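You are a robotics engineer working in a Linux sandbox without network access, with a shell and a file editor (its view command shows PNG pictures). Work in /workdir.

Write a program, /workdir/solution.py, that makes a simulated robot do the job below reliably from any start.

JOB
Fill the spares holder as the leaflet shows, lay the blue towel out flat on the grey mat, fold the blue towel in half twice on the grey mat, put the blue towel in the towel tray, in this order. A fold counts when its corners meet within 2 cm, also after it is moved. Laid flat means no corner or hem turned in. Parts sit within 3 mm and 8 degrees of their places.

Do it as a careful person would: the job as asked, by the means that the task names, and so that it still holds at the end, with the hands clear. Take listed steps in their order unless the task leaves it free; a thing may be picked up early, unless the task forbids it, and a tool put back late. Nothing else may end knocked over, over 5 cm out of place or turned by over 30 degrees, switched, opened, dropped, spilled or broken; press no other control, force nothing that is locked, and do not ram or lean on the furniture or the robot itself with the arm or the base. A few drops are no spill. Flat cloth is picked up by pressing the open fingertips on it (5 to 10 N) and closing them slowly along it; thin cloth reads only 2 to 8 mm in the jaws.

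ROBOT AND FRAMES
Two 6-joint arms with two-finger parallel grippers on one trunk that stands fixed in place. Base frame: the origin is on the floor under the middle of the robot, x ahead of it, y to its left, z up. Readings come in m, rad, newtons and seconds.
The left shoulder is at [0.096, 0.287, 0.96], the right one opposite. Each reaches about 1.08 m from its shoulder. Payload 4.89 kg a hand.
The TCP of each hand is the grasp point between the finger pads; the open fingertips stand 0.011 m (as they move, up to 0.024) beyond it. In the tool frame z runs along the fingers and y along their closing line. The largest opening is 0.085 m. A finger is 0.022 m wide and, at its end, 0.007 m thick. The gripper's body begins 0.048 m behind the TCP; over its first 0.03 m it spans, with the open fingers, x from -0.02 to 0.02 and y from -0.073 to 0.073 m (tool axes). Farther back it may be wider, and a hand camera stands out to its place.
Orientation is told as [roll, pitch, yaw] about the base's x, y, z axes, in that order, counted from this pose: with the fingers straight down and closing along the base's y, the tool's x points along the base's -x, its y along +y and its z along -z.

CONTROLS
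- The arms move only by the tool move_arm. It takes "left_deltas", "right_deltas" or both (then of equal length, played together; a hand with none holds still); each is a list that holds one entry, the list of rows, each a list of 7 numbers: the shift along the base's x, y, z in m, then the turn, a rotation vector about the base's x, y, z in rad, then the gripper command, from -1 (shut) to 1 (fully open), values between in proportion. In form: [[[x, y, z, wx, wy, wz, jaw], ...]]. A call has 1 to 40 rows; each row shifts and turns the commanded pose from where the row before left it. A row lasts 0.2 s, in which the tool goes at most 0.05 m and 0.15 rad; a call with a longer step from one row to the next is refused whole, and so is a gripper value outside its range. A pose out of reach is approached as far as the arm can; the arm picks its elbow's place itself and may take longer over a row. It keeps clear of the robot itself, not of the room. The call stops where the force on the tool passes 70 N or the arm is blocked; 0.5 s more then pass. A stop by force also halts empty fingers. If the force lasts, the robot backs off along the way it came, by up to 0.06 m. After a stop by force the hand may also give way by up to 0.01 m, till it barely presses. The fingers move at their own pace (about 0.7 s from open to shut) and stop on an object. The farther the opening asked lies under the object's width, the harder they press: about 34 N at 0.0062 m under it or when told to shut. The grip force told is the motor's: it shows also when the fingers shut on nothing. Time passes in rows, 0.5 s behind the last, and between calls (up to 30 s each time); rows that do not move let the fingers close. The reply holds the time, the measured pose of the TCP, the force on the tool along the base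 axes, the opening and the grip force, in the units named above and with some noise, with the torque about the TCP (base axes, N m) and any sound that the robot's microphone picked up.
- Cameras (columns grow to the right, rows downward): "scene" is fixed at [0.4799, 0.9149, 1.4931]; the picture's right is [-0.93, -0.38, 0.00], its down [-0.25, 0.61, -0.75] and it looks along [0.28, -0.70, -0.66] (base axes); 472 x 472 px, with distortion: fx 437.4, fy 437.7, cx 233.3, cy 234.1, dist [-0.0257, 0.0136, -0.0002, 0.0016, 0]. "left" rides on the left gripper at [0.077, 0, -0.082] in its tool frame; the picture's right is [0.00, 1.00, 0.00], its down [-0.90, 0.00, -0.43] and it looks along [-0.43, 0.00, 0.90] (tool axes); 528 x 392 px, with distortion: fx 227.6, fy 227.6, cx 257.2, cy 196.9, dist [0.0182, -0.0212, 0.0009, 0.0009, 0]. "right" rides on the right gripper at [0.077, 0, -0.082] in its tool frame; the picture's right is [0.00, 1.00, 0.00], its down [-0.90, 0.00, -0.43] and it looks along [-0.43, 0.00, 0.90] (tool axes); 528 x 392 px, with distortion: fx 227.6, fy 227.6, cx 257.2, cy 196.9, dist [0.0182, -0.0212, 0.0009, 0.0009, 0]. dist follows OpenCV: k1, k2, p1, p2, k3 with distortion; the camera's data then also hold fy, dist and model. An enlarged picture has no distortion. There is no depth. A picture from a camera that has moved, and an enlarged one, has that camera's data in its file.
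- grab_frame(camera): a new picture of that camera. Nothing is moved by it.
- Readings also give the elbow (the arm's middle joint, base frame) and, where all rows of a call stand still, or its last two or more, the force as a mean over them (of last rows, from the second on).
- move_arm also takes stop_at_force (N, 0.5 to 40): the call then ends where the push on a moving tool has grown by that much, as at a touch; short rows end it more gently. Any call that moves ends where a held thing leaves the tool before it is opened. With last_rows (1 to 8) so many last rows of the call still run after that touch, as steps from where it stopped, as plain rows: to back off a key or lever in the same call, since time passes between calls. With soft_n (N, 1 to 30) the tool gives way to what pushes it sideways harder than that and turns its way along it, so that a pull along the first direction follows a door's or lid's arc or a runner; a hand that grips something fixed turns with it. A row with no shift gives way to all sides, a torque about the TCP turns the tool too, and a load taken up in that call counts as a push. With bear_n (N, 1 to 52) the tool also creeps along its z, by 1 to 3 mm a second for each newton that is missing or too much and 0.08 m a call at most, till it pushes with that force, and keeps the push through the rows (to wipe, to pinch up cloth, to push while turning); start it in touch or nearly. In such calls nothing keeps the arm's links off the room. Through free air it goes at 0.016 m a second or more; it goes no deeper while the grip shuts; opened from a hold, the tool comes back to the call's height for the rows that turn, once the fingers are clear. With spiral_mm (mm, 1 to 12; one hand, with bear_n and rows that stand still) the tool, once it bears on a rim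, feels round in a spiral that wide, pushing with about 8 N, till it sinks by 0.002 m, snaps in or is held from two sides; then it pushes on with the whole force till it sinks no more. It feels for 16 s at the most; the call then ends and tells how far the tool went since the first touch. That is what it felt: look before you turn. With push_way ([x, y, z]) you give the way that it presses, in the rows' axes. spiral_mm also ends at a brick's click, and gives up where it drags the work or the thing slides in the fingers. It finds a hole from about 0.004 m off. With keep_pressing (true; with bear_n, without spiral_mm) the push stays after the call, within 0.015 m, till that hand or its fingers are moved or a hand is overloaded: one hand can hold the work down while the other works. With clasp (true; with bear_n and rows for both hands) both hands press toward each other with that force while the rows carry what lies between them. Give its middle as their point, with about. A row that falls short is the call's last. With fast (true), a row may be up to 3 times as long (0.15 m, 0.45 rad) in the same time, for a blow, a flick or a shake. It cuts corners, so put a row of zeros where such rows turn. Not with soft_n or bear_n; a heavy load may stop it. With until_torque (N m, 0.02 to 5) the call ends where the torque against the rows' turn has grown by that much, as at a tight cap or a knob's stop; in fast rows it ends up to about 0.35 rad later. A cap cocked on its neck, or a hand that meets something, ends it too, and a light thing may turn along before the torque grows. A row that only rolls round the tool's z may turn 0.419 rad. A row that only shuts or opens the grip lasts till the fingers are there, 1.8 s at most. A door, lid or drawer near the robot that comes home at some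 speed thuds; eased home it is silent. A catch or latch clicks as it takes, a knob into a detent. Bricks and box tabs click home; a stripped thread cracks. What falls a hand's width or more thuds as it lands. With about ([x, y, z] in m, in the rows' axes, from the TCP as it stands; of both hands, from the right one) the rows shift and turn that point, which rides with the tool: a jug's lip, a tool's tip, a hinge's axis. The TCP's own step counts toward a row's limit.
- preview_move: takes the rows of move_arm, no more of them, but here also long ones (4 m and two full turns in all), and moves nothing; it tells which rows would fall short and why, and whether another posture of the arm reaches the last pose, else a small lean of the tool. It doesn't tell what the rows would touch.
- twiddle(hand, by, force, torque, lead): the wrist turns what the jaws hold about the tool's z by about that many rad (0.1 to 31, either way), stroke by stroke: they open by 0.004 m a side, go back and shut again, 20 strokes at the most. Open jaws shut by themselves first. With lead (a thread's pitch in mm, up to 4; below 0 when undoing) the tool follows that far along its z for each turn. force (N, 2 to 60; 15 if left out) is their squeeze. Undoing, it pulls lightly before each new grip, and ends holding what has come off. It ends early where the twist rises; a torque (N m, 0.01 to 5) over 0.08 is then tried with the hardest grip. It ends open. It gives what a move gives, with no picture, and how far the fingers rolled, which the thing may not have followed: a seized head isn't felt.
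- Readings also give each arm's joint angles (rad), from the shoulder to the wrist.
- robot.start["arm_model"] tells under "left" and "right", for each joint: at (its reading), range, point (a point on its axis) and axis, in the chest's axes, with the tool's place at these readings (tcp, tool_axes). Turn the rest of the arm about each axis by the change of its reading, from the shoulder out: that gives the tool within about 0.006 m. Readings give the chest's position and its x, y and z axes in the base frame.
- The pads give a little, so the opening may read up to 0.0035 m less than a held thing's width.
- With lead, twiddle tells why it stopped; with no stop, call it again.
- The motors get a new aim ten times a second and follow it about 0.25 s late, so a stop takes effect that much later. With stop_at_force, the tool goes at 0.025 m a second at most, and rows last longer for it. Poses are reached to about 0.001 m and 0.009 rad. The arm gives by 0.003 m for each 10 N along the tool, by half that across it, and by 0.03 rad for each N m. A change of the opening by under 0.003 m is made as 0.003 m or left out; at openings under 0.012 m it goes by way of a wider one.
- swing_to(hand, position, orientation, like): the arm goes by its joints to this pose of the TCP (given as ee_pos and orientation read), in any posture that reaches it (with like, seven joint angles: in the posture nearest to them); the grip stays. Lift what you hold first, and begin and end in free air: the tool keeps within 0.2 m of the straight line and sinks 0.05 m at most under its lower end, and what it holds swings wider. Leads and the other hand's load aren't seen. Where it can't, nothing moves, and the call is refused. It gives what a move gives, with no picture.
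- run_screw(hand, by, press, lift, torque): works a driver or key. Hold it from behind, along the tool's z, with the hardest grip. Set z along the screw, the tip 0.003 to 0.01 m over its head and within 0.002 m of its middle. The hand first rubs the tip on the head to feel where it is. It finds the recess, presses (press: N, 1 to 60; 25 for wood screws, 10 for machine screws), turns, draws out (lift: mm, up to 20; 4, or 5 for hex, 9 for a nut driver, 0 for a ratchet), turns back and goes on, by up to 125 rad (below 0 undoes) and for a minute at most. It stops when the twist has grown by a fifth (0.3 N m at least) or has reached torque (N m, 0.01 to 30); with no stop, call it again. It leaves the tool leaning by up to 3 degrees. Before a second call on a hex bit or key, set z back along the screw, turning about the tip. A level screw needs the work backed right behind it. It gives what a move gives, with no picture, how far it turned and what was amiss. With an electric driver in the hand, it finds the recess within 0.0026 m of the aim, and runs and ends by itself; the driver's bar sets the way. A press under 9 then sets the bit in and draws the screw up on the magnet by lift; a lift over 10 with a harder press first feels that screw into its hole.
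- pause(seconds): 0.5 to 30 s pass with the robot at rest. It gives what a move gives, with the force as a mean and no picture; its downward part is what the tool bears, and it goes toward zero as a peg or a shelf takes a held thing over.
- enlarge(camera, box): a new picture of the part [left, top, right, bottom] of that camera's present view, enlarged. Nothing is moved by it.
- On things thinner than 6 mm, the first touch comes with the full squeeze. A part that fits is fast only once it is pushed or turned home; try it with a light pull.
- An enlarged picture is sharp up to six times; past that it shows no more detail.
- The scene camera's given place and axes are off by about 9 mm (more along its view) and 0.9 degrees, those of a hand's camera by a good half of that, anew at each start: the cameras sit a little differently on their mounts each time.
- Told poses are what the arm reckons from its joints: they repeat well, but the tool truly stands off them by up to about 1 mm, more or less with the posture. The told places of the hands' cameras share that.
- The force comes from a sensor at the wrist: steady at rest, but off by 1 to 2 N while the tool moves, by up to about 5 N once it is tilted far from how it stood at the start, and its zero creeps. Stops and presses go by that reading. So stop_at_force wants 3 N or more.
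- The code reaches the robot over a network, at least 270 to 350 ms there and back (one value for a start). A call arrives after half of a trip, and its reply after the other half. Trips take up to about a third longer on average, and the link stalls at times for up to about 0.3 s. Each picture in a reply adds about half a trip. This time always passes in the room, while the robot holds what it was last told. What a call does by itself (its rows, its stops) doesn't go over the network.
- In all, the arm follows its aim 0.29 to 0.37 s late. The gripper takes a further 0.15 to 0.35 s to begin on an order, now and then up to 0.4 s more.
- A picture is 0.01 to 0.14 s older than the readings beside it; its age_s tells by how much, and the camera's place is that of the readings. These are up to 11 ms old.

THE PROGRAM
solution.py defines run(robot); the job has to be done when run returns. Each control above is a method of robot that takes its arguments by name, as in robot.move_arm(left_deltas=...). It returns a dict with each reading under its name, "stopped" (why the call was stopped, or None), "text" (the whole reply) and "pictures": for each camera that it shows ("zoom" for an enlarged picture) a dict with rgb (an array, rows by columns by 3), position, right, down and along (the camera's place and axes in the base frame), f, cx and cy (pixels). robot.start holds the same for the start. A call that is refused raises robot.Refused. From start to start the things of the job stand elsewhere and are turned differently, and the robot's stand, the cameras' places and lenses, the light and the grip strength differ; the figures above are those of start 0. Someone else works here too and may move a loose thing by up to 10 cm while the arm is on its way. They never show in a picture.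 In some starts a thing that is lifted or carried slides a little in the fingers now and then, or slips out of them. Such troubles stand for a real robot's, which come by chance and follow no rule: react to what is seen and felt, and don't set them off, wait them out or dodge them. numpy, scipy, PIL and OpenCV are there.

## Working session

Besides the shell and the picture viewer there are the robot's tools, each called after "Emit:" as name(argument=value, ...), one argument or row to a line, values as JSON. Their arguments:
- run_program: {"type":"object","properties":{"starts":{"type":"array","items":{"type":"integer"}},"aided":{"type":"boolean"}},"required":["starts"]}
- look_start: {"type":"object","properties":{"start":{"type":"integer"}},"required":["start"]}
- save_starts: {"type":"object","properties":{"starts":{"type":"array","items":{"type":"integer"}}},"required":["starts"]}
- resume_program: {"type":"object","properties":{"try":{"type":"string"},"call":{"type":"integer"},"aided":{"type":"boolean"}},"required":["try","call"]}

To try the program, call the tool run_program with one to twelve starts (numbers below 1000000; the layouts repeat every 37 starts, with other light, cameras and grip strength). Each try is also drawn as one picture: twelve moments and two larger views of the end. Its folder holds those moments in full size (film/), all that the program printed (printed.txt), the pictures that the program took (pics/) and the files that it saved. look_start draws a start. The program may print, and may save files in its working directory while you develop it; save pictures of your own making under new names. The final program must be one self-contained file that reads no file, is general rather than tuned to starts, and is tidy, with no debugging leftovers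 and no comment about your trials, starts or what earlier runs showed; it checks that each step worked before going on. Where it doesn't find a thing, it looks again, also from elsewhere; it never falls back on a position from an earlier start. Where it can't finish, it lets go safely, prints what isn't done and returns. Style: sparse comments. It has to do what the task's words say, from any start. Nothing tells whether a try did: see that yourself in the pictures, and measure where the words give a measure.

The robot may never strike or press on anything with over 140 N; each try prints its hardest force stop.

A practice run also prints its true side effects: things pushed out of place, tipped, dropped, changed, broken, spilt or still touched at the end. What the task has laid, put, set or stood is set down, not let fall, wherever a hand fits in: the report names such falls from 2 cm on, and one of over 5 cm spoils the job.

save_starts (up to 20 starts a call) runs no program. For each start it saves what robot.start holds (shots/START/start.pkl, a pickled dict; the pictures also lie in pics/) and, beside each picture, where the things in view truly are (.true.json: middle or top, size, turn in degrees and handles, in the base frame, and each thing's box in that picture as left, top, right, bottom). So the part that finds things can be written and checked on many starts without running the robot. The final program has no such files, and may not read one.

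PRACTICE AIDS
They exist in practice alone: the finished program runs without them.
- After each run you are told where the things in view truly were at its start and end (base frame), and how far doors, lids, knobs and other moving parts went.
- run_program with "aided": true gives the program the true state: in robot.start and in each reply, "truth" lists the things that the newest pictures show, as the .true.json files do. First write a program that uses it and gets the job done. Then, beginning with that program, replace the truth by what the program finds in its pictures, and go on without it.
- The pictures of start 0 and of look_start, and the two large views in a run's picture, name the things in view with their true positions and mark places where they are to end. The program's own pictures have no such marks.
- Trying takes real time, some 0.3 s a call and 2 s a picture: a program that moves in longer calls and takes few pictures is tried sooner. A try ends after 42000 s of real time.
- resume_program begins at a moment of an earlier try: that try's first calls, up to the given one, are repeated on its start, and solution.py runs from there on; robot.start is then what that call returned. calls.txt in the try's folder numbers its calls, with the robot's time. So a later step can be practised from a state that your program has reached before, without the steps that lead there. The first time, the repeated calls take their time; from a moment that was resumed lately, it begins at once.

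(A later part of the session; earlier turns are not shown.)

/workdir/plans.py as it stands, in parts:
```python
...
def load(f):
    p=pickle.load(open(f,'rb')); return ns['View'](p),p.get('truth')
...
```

```bash
cd /workdir && cat src/30_parts.py; ls runs | head -80; ls runs/022_start1 | head -40
```

```text
UP = np.array([0.0, 0.0, 1.0])

# log(red / green), log(blue / green) and log(brightness), all against the grey mat: means, then spreads
MATERIALS = {
    "table": ((-0.14, -0.15, -0.15), (0.045, 0.05, 0.4)),
    "shade": ((-0.14, -0.16, -0.8), (0.05, 0.06, 0.3)),
    "mat": ((0.0, 0.0, -0.1), (0.03, 0.03, 0.35)),
    "wood": ((0.27, -0.35, -0.2), (0.06, 0.08, 0.5)),
    "brass": ((0.26, -0.85, -0.4), (0.1, 0.22, 0.6)),
    "copper": ((0.48, -0.48, -0.1), (0.1, 0.14, 0.6)),
    "pink": ((0.38, -0.01, -0.3), (0.13, 0.08, 0.7)),
    "white": ((0.02, -0.11, 0.05), (0.045, 0.05, 0.5)),
    "black": ((-0.03, -0.14, -1.75), (0.13, 0.14, 0.35)),
}

# steps: (radius, from, to, material) up the axis; grip: (height of the fingertips, width there)
Kind = namedtuple("Kind", "name steps top bore grip")
WIDE_CUP = Kind("wide cup", ((0.015, 0, 0.027, "white"), (0.0115, 0.04, 0.048, "white")), "bright", 0.009, (0.018, 0.03))
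GAS_LENS = Kind("gas lens", ((0.011, 0, 0.02, "brass"), (0.0047, 0.027, 0.0445, "copper")), "copper", 0, (0.029, 0.0095))
SMALL_CUP = Kind("small cup", ((0.009, 0, 0.027, "pink"), (0.0065, 0.038, 0.047, "pink")), "pink", 0.0042, (0.018, 0.018))
BACK_CAP = Kind("back cap", ((0.0075, 0, 0.028, "black"), (0.004, 0.028, 0.042, "brass")), "brass", 0, (0.018, 0.015))

# the leaflet's plan, in its order: the part, and its hole from the holder's middle (back, left)
LEAFLET = [(kind, np.array([back, left])) for kind, back, lefts in (
    (WIDE_CUP, 0.024, (0.0884, 0.0402)), (GAS_LENS, 0.024, (-0.0047, -0.0465, -0.0884)),
    (SMALL_CUP, -0.024, (0.0884, 0.0443, 0.0004)), (BACK_CAP, -0.024, (-0.0445, -0.0884))) for left in lefts]
HOLDER = np.array([0.096, 0.23])
HOLDER_HEIGHT = 0.0185
HOLE_DEPTH = 0.0135

KINDS = (WIDE_CUP, GAS_LENS, SMALL_CUP, BACK_CAP)
Part = namedtuple("Part", "kind foot axis score")
Grip = namedtuple("Grip", "height width lean")
LEVEL_AXES = [np.append(heading(angle), 0) for angle in np.radians(np.arange(0, 360, 15))]


def ring(count, first=0.0, last=2 * np.pi):
    angles = first + (last - first) * (np.arange(count) + 0.5) / count
    return np.stack([np.cos(angles), np.sin(angles)], -1)


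def sample(image, pixels):
    flat = pixels.reshape(-1, 2).astype(np.float32)
    sheet = np.resize(flat, (len(flat) // 1024 + 1, 1024, 2))
    found = cv2.remap(image, sheet, None, cv2.INTER_LINEAR).reshape(-1, *image.shape[2:])
    return found[:len(flat)].reshape(*pixels.shape[:-1], *image.shape[2:])


class Sight:
    """A view sorted into materials, in which parts and holes can be found."""

    def __init__(self, view, grey):
        self.view = view
        colour = cv2.GaussianBlur(view.rgb.astype(np.float32), (0, 0), 0.6) / np.float32(grey) + 0.03
        self.tone = np.log(colour + 0.12)
        r, g, b = np.moveaxis(colour, -1, 0)
        values = np.log(np.dstack([r / g, b / g, (r + g + b) / 3]))
        odds = {name: np.exp(-0.5 * (((values - mean) / spread) ** 2).sum(-1)) for name, (mean, spread) in MATERIALS.items()}
        total = sum(odds.values()) + 0.003
        self.maps = {name: (odd / total).astype(np.float32) for name, odd in odds.items()}
        self.maps["ground"] = sum(self.maps[name] for name in ("table", "shade", "mat", "wood"))
        self.maps["bright"] = self.maps["white"] * np.clip(3 * values[..., 2] + 1.5, 0, 1).astype(np.float32)
        self.maps["dark"] = np.clip(-1.6 * values[..., 2] - 0.4, 0, 1).astype(np.float32)

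    def frame(self, feet, axis):
        """Across the axis: the ways toward the camera and sideways."""
        side = np.cross(axis, self.view.place - feet)
        side /= np.linalg.norm(side, axis=-1, keepdims=True)
        return np.stack([np.cross(side, axis), side, np.broadcast_to(axis, side.shape)], -2)

    def likeness(self, kind, feet, axis, lowest=0.0):
        """For each cue to such a part at each of the feet: how much of it shows, and how much is in view."""
        cues = []
        for radius, low, high, material in kind.steps:
            heights = np.linspace(max(low, lowest) + 0.002, high - 0.002, 3)
            cues.append((material, [(*xy, z) for xy in radius * ring(3, -1.3, 1.3) for z in heights]))
        if axis[2] > 0.5:
            cues.append((kind.top, [(*xy, high) for xy in ring(8) * (radius + kind.bore) / 2]))
            if kind.bore:
                cues.append(("dark", [(*xy, high) for xy in ring(4) * kind.bore / 2]))
            cues.append(("ground", [(*xy, lowest + 0.002) for xy in ring(6, -2, 2) * (kind.steps[0][0] + 0.004)]))
        else:
            cues += [("ground", [(0, side * (radius + 0.003), z) for z in np.linspace(low + 0.003, high, 3)])
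                     for radius, low, high, _ in kind.steps for side in (1, -1)]
            cues += [("ground", [(0, side * 0.003, z) for side in (1, -1)]) for z in (-0.004 - kind.steps[0][0], high + 0.004 + radius)]
        frames, shown = self.frame(feet, axis), []
        side_on = np.clip(2.5 * np.linalg.norm(np.cross(axis, self.view.place - feet), axis=1) / np.linalg.norm(self.view.place - feet, axis=1), 0, 1)
        for material, spots in cues:
            points = feet[:, None] + np.array(spots) @ frames
            clear = clear_of_fingers(self.view, points) * side_on[:, None] ** 2
            shown.append(((sample(self.maps[material], self.view.project(points)) * clear).mean(1), clear.mean(1)))
        return np.array(shown)

    def contrast(self, points, normals, shifts):
        """The strength of the edges along an outline, for each shift of it."""
        depth = np.linalg.norm(points.mean(0) - self.view.place)
        normals = normals * max(0.0004, 0.9 * depth / self.view.matrix[0, 0])
        pixels = [self.view.project(points + shifts[:, None] + sign * normals) for sign in (1, -1)]
        inside = np.all((pixels[0] > 2) & (pixels[0] < np.array(self.tone.shape[1::-1]) - 3), (0, 2))
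        step = np.linalg.norm(sample(self.tone, pixels[0]) - sample(self.tone, pixels[1]), axis=-1)
        return np.tanh(step[:, inside] / 0.7).mean(1) if inside.any() else np.zeros(len(shifts))

    def best_shift(self, points, normals, reach, ways=np.eye(3)[:2]):
        shift = np.zeros(3)
        for half, cell in ((reach, 0.0004), (0.0005, 0.0001)):
            steps = np.arange(-half, half + cell / 2, cell)
            shifts = shift + np.stack(np.meshgrid(*[steps] * len(ways)), -1).reshape(-1, len(ways)) @ ways
            strength = self.contrast(points, normals, shifts)
            shift = shifts[np.argmax(strength)]
        return shift, strength.max()

    def outline(self, kind, foot, axis=UP, top=True, below=1.0):
        """Points on a part's visible edges, with their outward normals."""
        spots = []
        for radius, low, high, _ in kind.steps:
            heights = np.arange(low + 0.001, min(high, below), 0.002)
            spots += [(0, s * radius, z, 0, s, 0) for z in heights for s in (1, -1)]
        if top:
            spots += [(*(way * r), high, *way, 0) for r in (radius, kind.bore) if r for way in ring(32)]
        spots += [(*(way * kind.steps[0][0]), 0, *way, 0) for way in ring(20, -1.3, 1.3)]
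        spots, frame = np.array(spots), self.frame(foot, axis)
        return foot + spots[:, :3] @ frame, spots[:, 3:] @ frame


def agreement(sights, kind, feet, axis, lowest=0.0):
    shown = np.sum([s.likeness(kind, feet, axis, lowest) for s in sights], 0)
    cues = shown[:, 0] / np.maximum(shown[:, 1], 0.6)
    strict = 0.5 if axis[2] else 0.7
    return np.minimum((1 - strict) * cues.mean(0) + strict * cues.min(0), 0.99)


def find_parts(sights, kind, ground, axes=(UP,)):
    """Those points of the ground at which the sights agree on a part of this kind, the best first."""
    radius, _, high, material = kind.steps[0]
    found = []
    for axis in axes:
        feet = ground + UP * radius * (1 - axis[2])
        fronts = [feet + axis * high / 2 + radius * s.frame(feet, axis)[:, 0] for s in sights]
        feet = feet[np.max([sample(s.maps[material], s.view.project(p)) for s, p in zip(sights, fronts)], 0) > 0.3]
        if len(feet):
            scores = agreement(sights, kind, feet, axis)
            found += [Part(kind, foot, axis, score) for foot, score in zip(feet, scores) if score > 0.4]
    return apart(found)


def middle_of(part):
    return part.foot + part.axis * 0.02


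def apart(parts):
    """The best of those parts that claim the same spot."""
    kept = []
    for part in sorted(parts, key=lambda p: -p.score):
        if all(distance(middle_of(part)[:2], middle_of(k)[:2]) > 0.004 + part.kind.steps[0][0] + 0.8 * k.kind.steps[0][0] for k in kept):
            kept.append(part)
    return kept


def gap_to_box(points, middle, way, half):
    """Distances of points from a rectangle whose first side runs along way."""
    local = (np.atleast_2d(points)[:, :2] - middle[:2]) @ np.array([way, across(way)]).T
    return np.linalg.norm(np.maximum(abs(local) - half, 0), axis=1)


class HolderWork:
    """Fills the spares holder with the left hand."""

    hand = "left"

    def __init__(self, arms, bench):
        self.arms, self.bench = arms, bench
        self.top = bench.table_z + HOLDER_HEIGHT
        self.grid = Grid(bench.mat + [-0.01, 0.3], np.array([0.25, 0.36]), 0.002)
        self.middle = self.turn = self.spots = self.held = None
        self.parts, self.filled = [], {}

    def note(self, *a):
        pass

    def hole(self, index):
        back, left = LEAFLET[index][1]
        return np.array([*(self.middle + back * heading(self.turn) + left * across(heading(self.turn))), self.top])

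    def sight(self, point=None, half=110):
        """An enlarged picture round the point, or of all that the fingers leave free."""
        view = self.arms.look(self.hand, [82, 0, 442, 270]) if point is None else self.arms.look_at(self.hand, point, half)
        return Sight(view, self.bench.grey[self.hand])

    def locate_holder(self, sights):
        wood = np.max([s.view.plan(self.grid, self.top, s.maps["wood"]) for s in sights], 0)
        wood = np.min([np.where(clear_of_fingers(s.view, self.grid.points(self.top)), s.view.plan(self.grid, self.top, 1 - s.maps["table"] - s.maps["mat"]), 1)
                       for s in sights] + [wood], 0)
        fill = ndimage.uniform_filter(wood, np.round(HOLDER / self.grid.cell).astype(int) | 1, mode="constant")
        best = np.unravel_index(np.argmax(fill), fill.shape)
        if fill[best] < 0.5:
            raise Trouble("the holder was not found")
        self.middle = self.grid.place(best[::-1])
        fits = []
        for self.turn in np.radians(np.arange(-3, 3.1, 0.5)):
            fits.append((*sights[0].best_shift(*self.rims(), 0.006), self.turn))
        shift, _, self.turn = max(fits, key=lambda fit: fit[1])
        self.middle = self.middle + shift[:2]

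    def rims(self, near=None):
        """The rims of the empty holes, with their normals."""
        ways = np.c_[ring(24), np.zeros(24)]
        empty = [k for k in range(len(LEAFLET)) if k not in self.filled and (near is None or distance(self.hole(k), near) < 0.07)]
        points = [self.hole(k) + ways * (LEAFLET[k][0].steps[0][0] + 0.0003) for k in empty]
        return np.concatenate(points), np.tile(ways, (len(empty), 1))

    def ground(self, sights):
        """The points of the table, the mat and the holder on which a part could stand."""
        points = self.grid.points(0)
        on_holder = gap_to_box(points.reshape(-1, 3), self.middle, heading(self.turn), HOLDER / 2).reshape(self.grid.shape) < 0.003
        points[..., 2] = np.where(on_holder, self.top, self.bench.floor(points))
        green = np.max([s.view.plan(self.grid, self.bench.table_z, s.maps["table"] + s.maps["shade"]) for s in sights], 0)
        level = ndimage.binary_opening(green > 0.6, iterations=2) | (points[..., 2] > self.bench.table_z)
        level = cv2.morphologyEx(np.pad(level, 40).astype(np.uint8), cv2.MORPH_CLOSE, np.ones((31, 31)))[40:-40, 40:-40]
        return points[ndimage.binary_erosion(level, iterations=4)]

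    def survey(self):
        """Look at the holder and the parts from several sides."""
        arms, sights = self.arms, []
        for offset, yaw in (((-0.14, 0.38), 0.0), ((-0.04, 0.2), 1.3), ((-0.07, 0.48), -1.1), ((-0.16, 0.12), 0.0)):
            arms.move({self.hand: pose(self.bench.mat + offset, self.bench.table_z + 0.26, yaw, heading(yaw) * 0.15), self.hand + "_width": FULL_OPEN})
            sights.append(self.sight())
        if self.spots is None:
            self.locate_holder(sights)
            self.spots = self.ground(sights)
        seats = [Part(kind, self.hole(k) - UP * HOLE_DEPTH, UP, 1.0) for k, (kind, _) in enumerate(LEAFLET)]
        scores = [agreement(sights, seat.kind, seat.foot[None], UP, HOLE_DEPTH)[0] for seat in seats]
        self.filled = {k: seat for k, seat in enumerate(seats) if scores[k] > 0.33}
        self.parts = self.loose([p for kind in KINDS for p in find_parts(sights, kind, self.spots)])
        sure = [p.kind for p in [*self.parts, *self.filled.values()] if p.score > 0.48]
        missing = [kind for kind in KINDS if sure.count(kind) < sum(k is kind for k, _ in LEAFLET)]
        self.parts = self.loose(self.parts + [p for kind in missing for p in find_parts(sights, kind, self.spots, LEVEL_AXES)])
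        self.note("parts", self.parts)
        self.note("seats", np.array(scores))

    def loose(self, found):
        """Those of the found parts that aren't in the holder."""
        return [p for p in apart([*self.filled.values(), *found]) if p.score < 1]

    def look_closer(self, part):
        """The part's exact place as seen from above it; its neighbours are noted anew."""
        sight = self.sight(middle_of(part))
        near = self.spots[np.linalg.norm(self.spots - part.foot, axis=1) < 0.065]
        seen = self.loose([p for kind in KINDS for p in find_parts([sight], kind, near)])
        axes = [axis for axis in LEVEL_AXES if abs(axis @ part.axis) > 0.85]
        again = [p for p in (find_parts([sight], part.kind, near, axes) if axes else seen)
                 if p.kind is part.kind and distance(middle_of(p), middle_of(part)) < (0.02 if axes else 0.008)]
        self.parts = [p for p in apart(self.parts + seen) if distance(middle_of(p), middle_of(part)) > 0.014]
        if not again:
            raise Trouble(f"the {part.kind.name} is no longer where it was")
        if axes:
            return again[0]
        return again[0]._replace(foot=again[0].foot + sight.best_shift(*sight.outline(part.kind, again[0].foot), 0.004)[0])

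    def room(self, xy, yaw, width, others, holder):
        """The least gap between the open fingers and the things round them."""
        gaps, way = [0.012], heading(yaw)
        for side in (1, -1):
            finger, half = xy + side * across(way) * (width / 2 + 0.0055), np.array([0.011, 0.0055])
            gaps += [gap_to_box(p.foot + p.axis * along, finger, way, half)[0] - p.kind.steps[0][0] for p in others for along in (0, 0.04)]
            if holder:
                corners = finger + (np.array([[1, 1], [1, -1], [-1, 1], [-1, -1]]) * half) @ np.array([way, across(way)])
                gaps.append(gap_to_box(corners, self.middle, heading(self.turn), HOLDER / 2).min() * 4 - 0.01)
        return min(gaps)

    def at(self, foot, grip, yaw):
        """The pose that holds, with this grip, an upright part whose foot is there."""
        p = tip_pose(foot[:2], foot[2] + grip.height, yaw, heading(yaw) * grip.lean, grip.width)
        return shifted(p, heading(yaw) * 0.01 * np.sin(grip.lean))

    def best_yaw(self, foot, grip, width, others):
        """The yaw with the most room at which the hand reaches down to the foot; and its merit."""
        radial, options = bearing(self.arms.outward(self.hand, foot)), [(-1.0, 0.0)]
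        low = foot[2] + grip.height < self.top + 0.0015
        for turn in np.radians(np.arange(-90, 91, 10)):
            p = self.at(foot, grip, radial + turn)
            if min(self.arms.spare_reach(self.hand, raised(p, dz)) for dz in (0, 0.07)) > 0.012:
                options.append((self.room(foot[:2], radial + turn, width, others, low) - 0.003 * abs(turn), radial + turn))
        return max(options)

    def plan_grip(self, part, index):
        """Merit, grip, and the yaws for picking the part and for setting it into its hole."""
        others = [p for p in self.parts if p is not part] + list(self.filled.values())
        plans = []
        for lean, higher in itertools.product((0.0, 0.12, 0.25, 0.4), (0.0, 0.003)):
            grip = Grip(part.kind.grip[0] + higher, part.kind.grip[1], lean)
            pick = self.best_yaw(part.foot, grip, part.kind.steps[0][0] * 2 + 0.007, others)
            put = self.best_yaw(self.hole(index) - UP * HOLE_DEPTH, grip, grip.width + 0.006, others)
            plans.append((min(pick[0], put[0]) + 0.1 * (pick[0] + put[0]) - 0.02 * lean - 2 * higher, grip, pick[1], put[1]))
        return max(plans)

    def travel(self, goal, width=None):
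        """Rise, then go over the parts to the goal."""
        arms, hand = self.arms, self.hand
        up = raised(arms.aim[hand], max(goal[2] - arms.aim[hand][2], 0))
        return arms.move({hand: up, "step": 0.025}, {hand: goal, hand + "_width": arms.opening[hand] if width is None else width, "step": 0.04})

    def clamp(self, kind, spot, width, play=0.007):
        """Lower the open fingers round a part and shut them."""
        arms, hand = self.arms, self.hand
        clear = self.bench.table_z + 0.057 - fingertips(spot, width)[2]
        arms.move({hand: raised(spot, clear + 0.024), hand + "_width": kind.steps[0][0] * 2 + play, "rows": 2}, {hand: raised(spot, clear)})
        if arms.move({hand: spot, "step": 0.005}, stop_at_force=5) and arms.aim[hand][2] > spot[2] + 0.002:
            raise Trouble(f"the fingers met something beside the {kind.name}")
        arms.move({hand + "_width": 0.0})
        self.held = kind
        self.note("held", arms.width(hand), width)
        if abs(arms.width(hand) - width) > 0.005:
            self.release()
            raise Trouble(f"the {kind.name} is not in the fingers")

    def carry(self, goal):
        stopped = self.travel(goal)
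        if self.arms.width(self.hand) < 0.004:
            kind, self.held = self.held, None
            raise Trouble(f"the {kind.name} slipped from the fingers")
        if stopped:
            raise Trouble(stopped)

    def touch_down(self, most):
        self.arms.move({self.hand: raised(self.arms.aim[self.hand], -most), "step": 0.0015}, stop_at_force=4)

    def release(self):
        """Open a little and rise clear of the parts."""
        arms, hand = self.arms, self.hand
        rise = max(self.bench.table_z + 0.085 - fingertips(arms.aim[hand])[2], 0)
        arms.move({hand + "_width": max(arms.width(hand) + 0.006, 0.016)}, {hand: raised(arms.aim[hand], rise), "step": 0.02})
        self.held = None

    def free_spot(self):
        spots = [np.array([*(self.bench.mat + offset), self.bench.mat_z]) for offset in ((-0.13, 0.06), (-0.06, 0.1), (-0.14, 0.13))]
        return max(spots, key=lambda spot: min([0.12] + [distance(p.foot, spot) for p in self.parts]))

    def put_aside(self):
        """Stand what is still held on the mat."""
        arms, hand = self.arms, self.hand
        if self.held and arms.width(hand) > 0.004:
            spot = self.free_spot()
            yaw = bearing(arms.outward(hand, spot))
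            down = tip_pose(spot[:2], spot[2] + self.held.grip[0] + 0.018, yaw, heading(yaw) * np.hypot(*arms.aim[hand][4:]), 0.02)
            self.travel(raised(down, 0.05))
            arms.move({hand: down, "step": 0.02})
            self.touch_down(0.045)
        self.release()

    def pick(self, part, index):
        merit, grip, yaw, put_yaw = self.plan_grip(part, index)
        if merit < -0.5:
            raise Trouble(f"a {part.kind.name} is out of reach")
        self.travel(raised(self.at(part.foot, grip, yaw), 0.08 - grip.height), 0.06)
        part = self.look_closer(part)
        width, others = part.kind.steps[0][0] * 2 + 0.007, self.parts + list(self.filled.values())
        if self.room(part.foot[:2], yaw, width, others, False) < min(merit, 0.002):
            yaw = self.best_yaw(part.foot, grip, width, others)[1]
        self.note("pick", part.kind.name, part.foot, part.score, merit, np.array(grip), yaw, put_yaw)
        self.clamp(part.kind, self.at(part.foot, grip, yaw), grip.width)
        return grip, put_yaw

    def insert(self, index, grip, yaw):
        arms, hand, kind = self.arms, self.hand, self.held
        foot = np.array([*self.hole(index)[:2], self.bench.table_z + 0.066])
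        self.carry(self.at(foot, grip, yaw))
        sight = self.sight(foot - UP * 0.012, 80)
        shift, _ = sight.best_shift(*self.rims(self.hole(index)), 0.003)
        slide, seen = sight.best_shift(*sight.outline(kind, foot, top=False, below=0.012), 0.012, UP[None])
        self.note("hole", shift * 1000, "slide", slide[2] * 1000, seen, arms.width(hand))
        rim = self.at(self.hole(index) + shift, grip, yaw)
        arms.move({hand: shifted(arms.aim[hand], shift)}, {hand: raised(rim, 0.004 - min(slide[2], 0)), "step": 0.02})
        for spiral in (3, 6):
            arms.move({hand: arms.aim[hand], "rows": 8}, bear_n=8, push_way=[0, 0, -1], spiral_mm=spiral)
            sunk = rim[2] - arms.aim[hand][2]
            if sunk > HOLE_DEPTH - 0.003:
                break
        self.note("sunk", (rim[:3] - arms.aim[hand][:3]) * 1000)
        if sunk - min(slide[2] + 0.003, 0) < 0.006:
            raise Trouble(f"the {kind.name} did not go into its hole")
        self.release()
        self.filled[index] = Part(kind, self.hole(index) - UP * HOLE_DEPTH, UP, 1.0)

    def stand_up(self, part):
        """Bring a fallen part to the mat, take it aslant there and set it on its foot."""
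        arms, hand, width = self.arms, self.hand, part.kind.steps[0][0] * 2

        def across_body(part, dz=0.0):
            radial = bearing(arms.outward(hand, part.foot))
            yaw = radial + wrap(bearing(part.axis) - radial, np.pi)
            way = heading(yaw) * np.sign(heading(yaw) @ heading(radial))
            return arms.tips(hand, (part.foot + 0.013 * part.axis)[:2], part.foot[2] - width / 2 + 0.0015 + dz, yaw, width=width, way=way)

        self.travel(across_body(part, 0.085), 0.06)
        part = self.look_closer(part)
        self.note("pick", part.kind.name, middle_of(part), part.score, part.axis)
        self.clamp(part.kind, across_body(part), width, 0.011)
        spot = self.free_spot()
        axis = across(arms.outward(hand, spot))
        sense = np.sign(heading(arms.aim[hand][3]) @ part.axis[:2])
        yaw, slant = bearing(sense * axis), (0.96 if sense > 0 else 0.61)
        level = tip_pose(spot[:2], spot[2] + 0.004, yaw, np.zeros(2), width)
        level[4:] = Rotation.from_euler("z", yaw - arms.aim[hand][3]).apply([*arms.aim[hand][4:], 0])[:2]
        self.carry(raised(level, 0.085))
        arms.move({hand: raised(level, 0.008), "step": 0.025})
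        self.touch_down(0.015)
        self.held = None
        aslant = tip_pose(spot[:2], spot[2] + 0.0015, yaw, -axis * slant, width)
        arms.move({hand + "_width": width + 0.007}, {hand: raised(aslant, 0.003), "rows": 8}, {hand: aslant}, {hand + "_width": 0.0})
        upright = tip_pose(spot[:2], spot[2] + 0.02, yaw, axis * (np.pi / 2 - slant), width)
        if arms.width(hand) > width - 0.005:
            arms.move({hand: raised(aslant, 0.03), "step": 0.015}, {hand: raised(upright, 0.01)}, {hand: upright})
            self.touch_down(0.02)
        self.release()

    def fill(self):
        """Set the parts into their holes in the leaflet's order, until a look shows them all there."""
        for _ in range(14):
            try:
                self.survey()
                empty = [index for index in range(len(LEAFLET)) if index not in self.filled]
                if not empty:
                    return
                for index in empty:
                    kind = LEAFLET[index][0]
                    choices = [p for p in self.parts if p.kind is kind]
                    if not choices:
                        raise Trouble(f"no {kind.name} was found")
                    part = max(choices, key=lambda p: min(p.score, 0.55) + (self.plan_grip(p, index)[0] if p.axis[2] else -0.05))
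                    if not part.axis[2]:
                        self.stand_up(part)
                        break
                    self.insert(index, *self.pick(part, index))
            except Trouble as trouble:
                print("holder:", trouble)
                self.note("trouble", str(trouble))
                self.put_aside()
        raise Trouble("the spares holder is not filled")
003_start0
004_start0
005_start0
005_start1
005_start2
005_start3
006_start1
007_start1
008_start1
009_start1
010_start1
011_start0
011_start2
011_start3
011_start4
011_start5
011_start6
011_start7
011_start8
012_start2
013_start1
014_start2
015_start2
016_start2
017_start1
017_start10
017_start11
017_start12
017_start13
017_start14
017_start15
017_start9
018_start1
018_start12
018_start13
018_start19
018_start28
018_start31
018_start4
018_start6
018_start7
018_start8
019_start10
019_start11
019_start2
019_start3
019_start5
019_start9
020_start16
020_start17
020_start18
020_start20
020_start21
020_start22
020_start23
020_start24
020_start25
020_start26
021_start1
021_start10
021_start11
021_start12
021_start2
021_start3
021_start4
021_start5
021_start6
021_start7
021_start8
021_start9
022_start1
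022_start12
022_start16
022_start17
022_start18
022_start20
022_start21
022_start22
022_start23
022_start24
calls.txt
d_021.png
d_032.png
d_052.png
d_076.png
d_094.png
d_096.png
d_116.png
d_118.png
d_137.png
d_157.png
film.png
log.txt
p002_left_left.pkl
p003_right_right.pkl
p008_left_left.pkl
p009_right_right.pkl
p011_left_left.pkl
p012_right_right.pkl
p014_left_left.pkl
p015_right_right.pkl
p017_left_left.pkl
p018_right_right.pkl
p021_right_right.pkl
p024_right_zoom.pkl
p032_left_left.pkl
p034_left_zoom.pkl
p052_left_left.pkl
p076_right_right.pkl
p078_left_zoom.pkl
p079_right_zoom.pkl
p094_right_right.pkl
p096_right_right.pkl
p098_left_zoom.pkl
p099_right_zoom.pkl
p116_right_right.pkl
p118_right_right.pkl
p120_left_zoom.pkl
p121_right_zoom.pkl
p137_right_right.pkl
```

```bash
cd /workdir && cat plans.py mont.py strip.py t_dry.py mock.py off.py ed.py; python3 - <<'E'
import json,glob
for f in sorted(glob.glob('shots/0/pics/*true.json'))[:1]:
    d=json.load(open(f))
    for t in (d if isinstance(d,list) else d.get('things',d)):
        if 'towel' in t['name'] or 'mat' in t['name']: print(t)
E
```

```text
import sys,glob,pickle,os,numpy as np,cv2
from mont import montage
ns={}; exec(open('src/10_core.py').read(),ns)
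def load(f):
    p=pickle.load(open(f,'rb')); return ns['View'](p),p.get('truth')
def plan(f,half=0.215):
    v,t=load(f)
    if 'zoom' in f: return np.ascontiguousarray(v.rgb[::-1,::-1])
    tw=[x for x in t or [] if x['name']=='blue towel']
    mid=tw[0]['centre'][:2] if tw else v.on_level(np.array([262.,150]),0.745)
    g=ns['Grid'](mid,np.array([half,half]),0.001); im=v.plan(g,0.746).copy()
    for k,m in enumerate(tw[0]['own_corners'] if tw else []):
        c=tuple(np.int32(g.pixel(m))); cv2.circle(im,c,3,(255,0,0),1); cv2.putText(im,str(k),(c[0]+5,c[1]+12*(k%2)),0,0.45,(255,255,0))
    return im
if __name__=='__main__':
    if os.path.exists('view/a.png'): os.remove('view/a.png')
    fs=[f for r in sys.argv[3:] for f in sorted(glob.glob('runs/'+r+'*/p[0-9]*.pkl'))]
    montage([plan(f) for f in fs],'view/a.png',int(sys.argv[1]),float(sys.argv[2]),[f[5:].replace('start','').split('.')[0][:13] for f in fs])
import os
if __name__=="__main__" and os.path.exists("view/a.png"): os.remove("view/a.png")
import sys, numpy as np
from PIL import Image, ImageDraw
def montage(files, out, cols=4, scale=1.0, labels=None):
    ims=[Image.open(f).convert('RGB') if isinstance(f,str) else Image.fromarray(f) for f in files]
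    w=int(max(i.width for i in ims)*scale); h=int(max(i.height for i in ims)*scale)
    rows=(len(ims)+cols-1)//cols
    M=Image.new('RGB',(w*cols,h*rows))
    for k,i in enumerate(ims):
        i=i.resize((int(i.width*scale),int(i.height*scale)),Image.LANCZOS)
        d=ImageDraw.Draw(i); d.text((3,3),str(labels[k]) if labels else (files[k][-40:] if isinstance(files[k],str) else str(k)),fill=(255,255,0))
        M.paste(i,((k%cols)*w,(k//cols)*h))
    M.save(out)
if __name__=='__main__':
    montage(sys.argv[4:],sys.argv[1],int(sys.argv[2]),float(sys.argv[3]))
from off import *
def strip(run,first,hand):
    fs=[f for f in sorted(glob.glob(f'runs/{run}/p*_{hand}_zoom.pkl')) if int(f.split('/p')[1][:3])>=first][:5]
    out=[]
    for f in fs:
        v,tr=load(f); im=np.clip(v.rgb.astype(float)*1.4,0,255).astype(np.uint8)
        for c in thing(tr,'blue towel')['own_corners']: cv2.circle(im,tuple(np.int32(v.project(np.array(c)))),5,(255,0,0),2)
        out.append((np.ascontiguousarray(im[::-1,::-1]),f[14:24]))
    return out
if __name__=='__main__':
    S=[x for a in sys.argv[2:] for x in strip(sys.argv[1]+'_start'+a.split(':')[0][:-1],int(a.split(':')[1]),{'l':'left','r':'right'}[a.split(':')[0][-1]])]
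    montage([s[0] for s in S],'view/a.png',5,0.6,[s[1] for s in S])
"""Dry run of the towel code on drawn pictures: catches coding errors and unreachable poses."""
import sys, os; sys.path.insert(0,'/workdir'); os.chdir('/tmp/m')
from solution import *
import solution
from mock import Mock
poly=[None]; MATXY=[None]
def pics(s,cam,box):
    R=Rotation.from_euler('xyz',s.r[cam+'_orientation']).as_matrix()@TOOL_DOWN
    ax=CAMERA_AXES@R.T
    f,cx,cy,w,h=228.,262.,196.,528,392
    if box is not None:
        k=528/(box[2]-box[0]); f*=k; cx=(cx-box[0])*k; cy=(cy-box[1])*k; h=int((box[3]-box[1])*k)
    p=dict(position=np.array(s.r[cam+'_ee_pos'])+R@CAMERA_PLACE,right=ax[0],down=ax[1],along=ax[2],f=f,cx=cx,cy=cy,rgb=np.zeros((h,w,3),np.uint8))
    v=View(p); xy=v.on_level(np.dstack(np.meshgrid(np.arange(w),np.arange(h))).astype(float),0.746)
    img=np.zeros((h,w,3),np.uint8); img[:]=(90,125,95)
    img[np.abs(xy-MATXY[0]).max(-1)<0.195]=(130,130,130)
    img[np.all(np.abs(xy-MATXY[0]-[0.15,-0.345])<TRAY/2,-1)]=(60,60,62)
    P=np.array(poly[0])+MATXY[0]; ins=np.ones((h,w),bool)
    for a,b in zip(P,np.roll(P,-1,0)): ins&=((xy-a)@across(b-a))>0
    img[ins]=(60,100,190); p['rgb']=img; p['truth']=[]; return p
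def rect(x0,x1,y0,y1): return [(x1,y1),(x0,y1),(x0,y0),(x1,y0)]
def setup(mat):
    MATXY[0]=np.array(mat); m=Mock(1,pics)
    return resume(m,f"# mounts {{'left':[0]*6,'right':[0]*6}} grey {{'left':np.array([130.]*3),'right':np.array([130.]*3)}} mat {list(mat)}")
def attempt(name,fn):
    try: fn(); print(name,'ok')
    except Trouble as e: print(name,'TROUBLE',e)
if __name__=='__main__':
  for mat in ((0.871,-0.1),(0.871,0.1),(0.821,0.0)):
    A,B=setup(mat); S=Spreading(A,B); F=Folding(A,B); print(mat)
    poly[0]=rect(-0.2,-0.04,-0.45,-0.28); attempt('open_out',lambda:S.open_out(S.survey())); S.set_down()
    poly[0]=[(0.0,0.0),(-0.15,-0.1),(-0.1,-0.42),(-0.02,-0.2)]; attempt('open_out',lambda:S.open_out(S.survey())); S.set_down()
    for L,W in (TOWEL,TOWEL[::-1]):
        poly[0]=rect(-L/2,L/2,-W/2-.01,W/2-.01); [(attempt('lay_again',lambda:S.lay_again(S.survey(),e)),S.set_down()) for e in ('near','far')]
        attempt('flat',lambda:print(S.lay_flat(1).share))
        attempt('fold1',lambda:F.first_fold(F.survey()))
        poly[0]=rect(-L/2,0,-W/2-.01,W/2-.01); attempt('fold2',lambda:F.second_fold(F.survey()))
        poly[0]=rect(-L/2,0,-.01,W/2-.01); attempt('tray',lambda:F.to_tray(F.survey(),F.find_tray()[0]))
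"""Kinematic stand-in for the robot with replayed pictures: catches coding errors only."""
import pickle,glob,numpy as np,sys,os
from scipy.spatial.transform import Rotation
class Mock:
    class Refused(Exception): pass
    def __init__(s,start,pics):
        s.start=pickle.load(open(f'/workdir/shots/{start}/start.pkl','rb')); s.r={k:v for k,v in s.start.items() if k!='pictures'}; s.pics=pics; s.hold=None
    def reply(s,**k): return dict(s.r,stopped=None,text='',pictures={},**k)
    def move_arm(s,**kw):
        for h in('left','right'):
            if h+'_deltas' in kw:
                rows=np.array(kw[h+'_deltas'][0]); assert 1<=len(rows)<=40 and np.linalg.norm(rows[:,:3],axis=1).max()<=0.05 and np.linalg.norm(rows[:,3:6],axis=1).max()<=0.15,rows
                R=Rotation.from_euler('xyz',s.r[h+'_orientation'])
                for r in rows: R=Rotation.from_rotvec(r[3:6])*R
                s.r[h+'_orientation']=R.as_euler('xyz').tolist(); s.r[h+'_ee_pos']=(s.r[h+'_ee_pos']+rows[:,:3].sum(0)-[0,0,0.016*('spiral_mm' in kw)]).tolist()
                s.r[h+'_gripper_width']=max((rows[-1,6]+1)/2*0.085,s.hold() if s.hold else 0.002)
        s.r['t']+=1
        return s.reply()
    def pause(s,**k): return s.reply()
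    def grab_frame(s,camera,box=None):
        r=s.reply(); p=s.pics(s,camera,box); r['pictures']={camera if box is None else 'zoom':p}; r['truth']=p.get('truth'); return r
    def enlarge(s,camera,box):
        assert 0<=box[0]<box[2]<=528 and 0<=box[1]<box[3]<=392,box
        return s.grab_frame(camera,box)
import pickle,glob,numpy as np,cv2,time,sys
from mont import montage
for f in ('10_core','20_sight')+tuple(getattr(sys,'extra',())): exec(open(f'src/{f}.py').read(),globals())
def load(f):
    p=pickle.load(open(f,'rb')); return View(p),p.get('truth')
def thing(t,n): return next((x for x in t if x['name']==n),None)
class Ed:
    def __init__(s,p): s.p='/workdir/'+p; s.s=open(s.p).read()
    def rep(s,a,b):
        assert s.s.count(a)>=1,a
        s.s=s.s.replace(a,b); return s
    def between(s,a,b,new):
        i=s.s.index(a); j=s.s.index(b,i) if b else len(s.s); s.s=s.s[:i]+new+s.s[j:]; return s
    def save(s): open(s.p,'w').write(s.s)
{'name': 'blue towel', 'centre': [0.715, -0.252, 0.758], 'corners': [[0.818, -0.275, 0.774], [0.811, -0.191, 0.741], [0.673, -0.175, 0.769], [0.636, -0.308, 0.747]], 'top_z': 0.796, 'own_corners': [[0.69, -0.246, 0.741], [0.642, -0.311, 0.773], [0.665, -0.296, 0.772], [0.811, -0.191, 0.741]], 'lies_open': 0.26}
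{'name': 'grey mat', 'top': [0.821, 0.1, 0.744], 'size': [0.39, 0.39], 'yaw': -90.0}
{'name': 'towel tray', 'top': [0.971, -0.245, 0.744], 'size': [0.224, 0.214], 'yaw': -90.0}
```

```bash
cd /workdir && python3 - <<'E'
import pickle,numpy as np
s=pickle.load(open('shots/0/start.pkl','rb'))
for h in ('left','right'):
    print(h)
    for k,v in s['arm_model'][h].items(): print(' ',k,v)
E
grep -h "# result" runs/022_*/log.txt | cut -c1-200; for r in 022_start1 022_start23 022_start20; do echo $r; grep -B4 "STOP" runs/$r/log.txt | cut -c1-330 | tail -6; done
```

```text
left
  at [-0.26424, 0.10926, 0.0, 1.8422, 1.95145, 1.57062, -0.26442]
  range [[-2.96706, 2.96706], [-1.65806, 1.95477], [0.0, 0.0], [0.03491, 2.86234], [-1.15192, 4.76475], [-2.96706, 2.96706], [-3.05433, 3.05433]]
  point [[0.06, 0.42, 0.0], [0.096, 0.2868, 0.0], [0.096, 0.2868, 0.0], [0.1065, 0.4253, 0.4225], [0.4579, 0.5204, 0.2768], [0.491, 0.3978, 0.2768], [0.5876, 0.4239, 0.1769]]
  axis [[0.0, 0.0, -1.0], [-0.2611, 0.9653, 0.0], [0.0, 0.0, 0.0], [-0.2611, 0.9653, 0.0], [0.2611, -0.9653, 0.0], [0.9653, 0.2611, 0.0001], [-0.0001, 0.0002, 1.0]]
  slides [False, False, False, False, False, False, False]
  tcp [0.5876, 0.4238, 0.0348]
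  tool_axes [[-1.0, 0.0003, -0.0001], [0.0003, 1.0, -0.0002], [0.0001, -0.0002, -1.0]]
right
  at [0.34767, 0.22689, 0.0, 1.62595, 1.85249, 1.56975, 0.34976]
  range [[-2.96706, 2.96706], [-1.65806, 1.95477], [0.0, 0.0], [0.03491, 2.86234], [-1.15192, 4.76475], [-2.96706, 2.96706], [-3.05433, 3.05433]]
  point [[0.06, -0.42, 0.0], [0.013, -0.2903, 0.0], [0.013, -0.2903, 0.0], [0.1475, -0.3808, 0.4141], [0.5015, -0.2526, 0.305], [0.4582, -0.1332, 0.305], [0.5522, -0.099, 0.2049]]
  axis [[0.0, 0.0, 1.0], [-0.3407, 0.9402, 0.0], [0.0, 0.0, 0.0], [-0.3407, 0.9402, 0.0], [0.3407, -0.9402, 0.0], [-0.9402, -0.3407, 0.0004], [-0.0008, 0.0009, -1.0]]
  slides [False, False, False, False, False, False, False]
  tcp [0.5521, -0.0989, 0.0629]
  tool_axes [[-1.0, 0.0021, 0.0008], [0.0021, 1.0, 0.0009], [-0.0008, 0.0009, -1.0]]
# result fold1 157 gaps [22, 22, 287, 292, 307, 312] [[13, -4, 17], [-1, 3, 2], [5, -4, 1], [-3, 17, 2]]
# result fold1 205 gaps [32, 38, 270, 287, 296, 312] [[-11, 21, 4], [-41, 3, 19], [1, -8, 1], [8, 18, 18]]
# result fold2 233 gaps [1, 37, 37, 46, 60, 61] [[18, 21, 20], [-40, 3, 17], [2, -7, 1], [17, 21, 19]]
# result tray 246 gaps [2, 21, 51, 52, 66, 67] [[17, 41, 15], [-34, 32, 17], [-47, 26, 1], [16, 39, 15]]
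# result fold1 96 gaps [13, 40, 287, 295, 305, 312] [[0, -6, 11], [-3, 1, 1], [0, -1, 1], [26, 18, 24]]
# result fold1 161 gaps [18, 39, 274, 288, 288, 301] [[29, -13, 13], [-2, 7, 1], [-2, -2, 6], [10, 9, 13]]
# result fold2 189 gaps [3, 13, 14, 35, 36, 39] [[33, 2, 4], [-2, 8, 1], [0, 9, 14], [-5, 9, 1]]
# result tray 202 gaps [9, 13, 14, 33, 33, 41] [[-8, 56, 5], [-47, 68, 1], [-39, 64, 12], [-38, 70, 1]]
# result fold1 168 gaps [14, 21, 283, 284, 292, 293] [[1, -16, 10], [-10, -8, 7], [6, 11, 1], [8, 10, 22]]
# result fold2 196 gaps [10, 15, 18, 31, 33, 46] [[1, -10, 7], [-14, -9, 10], [29, -23, 18], [0, -20, 7]]
# result tray 209 gaps [8, 24, 26, 32, 35, 56] [[-24, 82, 8], [-47, 89, 12], [1, 60, 18], [-26, 74, 7]]
# result fold1 164 gaps [46, 89, 157, 182, 243, 262] [[-45, -7, 14], [-2, 3, 1], [-14, -60, 4], [-20, 29, 5]]
# result fold1 155 gaps [38, 69, 250, 256, 313, 322] [[-28, 9, 24], [2, 4, 1], [1, -4, 1], [-19, 60, 17]]
# result fold1 206 gaps [27, 37, 252, 272, 275, 296] [[-7, -3, 31], [-27, 16, 6], [4, 37, 2], [-4, 12, 8]]
# result fold2 234 gaps [5, 21, 23, 26, 28, 29] [[-20, 22, 22], [-28, 17, 3], [-3, 7, 10], [-24, 21, 25]]
# result tray 247 gaps [5, 18, 23, 24, 24, 38] [[-13, 58, 18], [-31, 56, 15], [3, 40, 15], [-8, 60, 18]]
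# result fold1 157 gaps [34, 52, 239, 252, 291, 303] [[47, 27, 15], [18, 17, 1], [27, 37, 1], [24, 89, 4]]
# result fold1 166 gaps [20, 59, 279, 281, 288, 293] [[-4, -5, 23], [50, -13, 1], [10, 2, 6], [7, 13, 23]]
# result fold2 194 gaps [31, 33, 35, 45, 48, 72] [[14, 16, 5], [50, -15, 1], [7, -12, 15], [-18, 8, 1]]
# result tray 207 gaps [12, 22, 25, 27, 36, 38] [[-22, 84, 6], [-59, 79, 1], [-27, 63, 7], [-48, 76, 5]]
# result fold1 154 gaps [15, 49, 295, 295, 307, 309] [[35, -17, 29], [1, 6, 2], [13, -2, 1], [-1, 2, 4]]
# result fold2 182 gaps [28, 28, 44, 158, 173, 178] [[26, 3, 13], [1, 7, 2], [85, -144, 14], [-17, 1, 23]]
# result tray 195 gaps [37, 38, 39, 171, 177, 199] [[0, 84, 18], [-30, 103, 1], [40, -82, 18], [-37, 77, 26]]
# result fold1 164 gaps [27, 42, 217, 232, 240, 256] [[-11, 2, 1], [-5, -6, 7], [12, -26, 2], [21, -7, 26]]
# result fold2 192 gaps [22, 26, 29, 32, 32, 34] [[-12, 1, 1], [1, -24, 20], [-11, -1, 33], [9, 0, 25]]
# result tray 205 gaps [28, 34, 36, 36, 42, 43] [[-36, 38, 3], [-32, 6, 20], [-60, 24, 34], [-17, 28, 30]]
022_start1
171 move_arm wall 1548 t 347.5 | r [0.8545, -0.0386, 0.7679] F [-1.5, -1.6, 6.1] w 0.044 {'bear_n': 6}
172 move_arm wall 1563 t 349.5 | r [0.8534, -0.0199, 0.77] F [-0.6, -4.6, 5.8] w 0.0056 {'bear_n': 6}
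173 move_arm wall 1574 t 350.8 | r [0.853, -0.0186, 0.7833] F [1.3, -0.3, -5.6] w 0.0053 
# grip 173 0.043 [('right', 0.0053, 0.11)]
174 move_arm wall 1609 t 354.7 | l [0.7534, 0.1839, 0.7834] F [-11.2, 7.7, -11.6] w 0.0025 | r [0.8438, 0.1742, 0.793] F [4.1, -5.9, 11.1] w 0.0053  STOP stopped in row 16 (right hand): the force on the tool passed its limit at 386 N (the readings are from after the stop) (hand on the other arm); the commanded pose is now the me
022_start23
171 move_arm wall 1733 t 343.3 | r [0.8592, -0.0967, 0.7773] F [6.3, -5.6, 5.7] w 0.0432 {'bear_n': 6}
172 move_arm wall 1750 t 345.3 | r [0.8603, -0.0818, 0.7798] F [5.3, -19.9, 5.2] w 0.0032 {'bear_n': 6}
173 move_arm wall 1762 t 346.6 | r [0.8605, -0.0815, 0.7911] F [9.6, -17.6, -5.7] w 0.0032 
# grip 173 0.043 [('right', 0.0032, 0.11)]
174 move_arm wall 1783 t 349.1 | l [0.7764, 0.0206, 0.831] F [1.8, 0.4, -1.7] w 0.0028 | r [0.8586, 0.0112, 0.819] F [2.3, -0.7, -4.5] w 0.002  STOP stopped in row 9 (right hand): the force on the tool passed its limit at 87 N (the readings are from after the stop) (hand on the other arm); the commanded pose is now the measured 
022_start20
--
# grip 173 0.047 [('left', 0.0016, 0.11)]
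174 enlarge wall 1606 towel [[0.672, 0.154, 0.758], [0.715, 0.164, 0.745], [0.661, -0.065, 0.765], [0.631, 0.002, 0.753]] open 0.3 top 0.782
175 move_arm wall 1623 t 346.7 | l [0.6499, -0.0613, 0.7893] F [0.1, 0.5, -0.1] w 0.0016 
176 move_arm wall 1642 t 349.7 | r [0.6802, -0.1817, 0.8873] F [-1.7, -0.5, 1.5] w 0.0851 
177 move_arm wall 1654 t 351.6 | r [0.6782, -0.0782, 0.8028] F [-1.7, -0.8, 5.5] w 0.0428  STOP stopped in row 4 (right hand): the force on the tool passed its limit at 83 N (the readings are from after the stop) (hand on the other arm); the commanded pose is now the measured one
```

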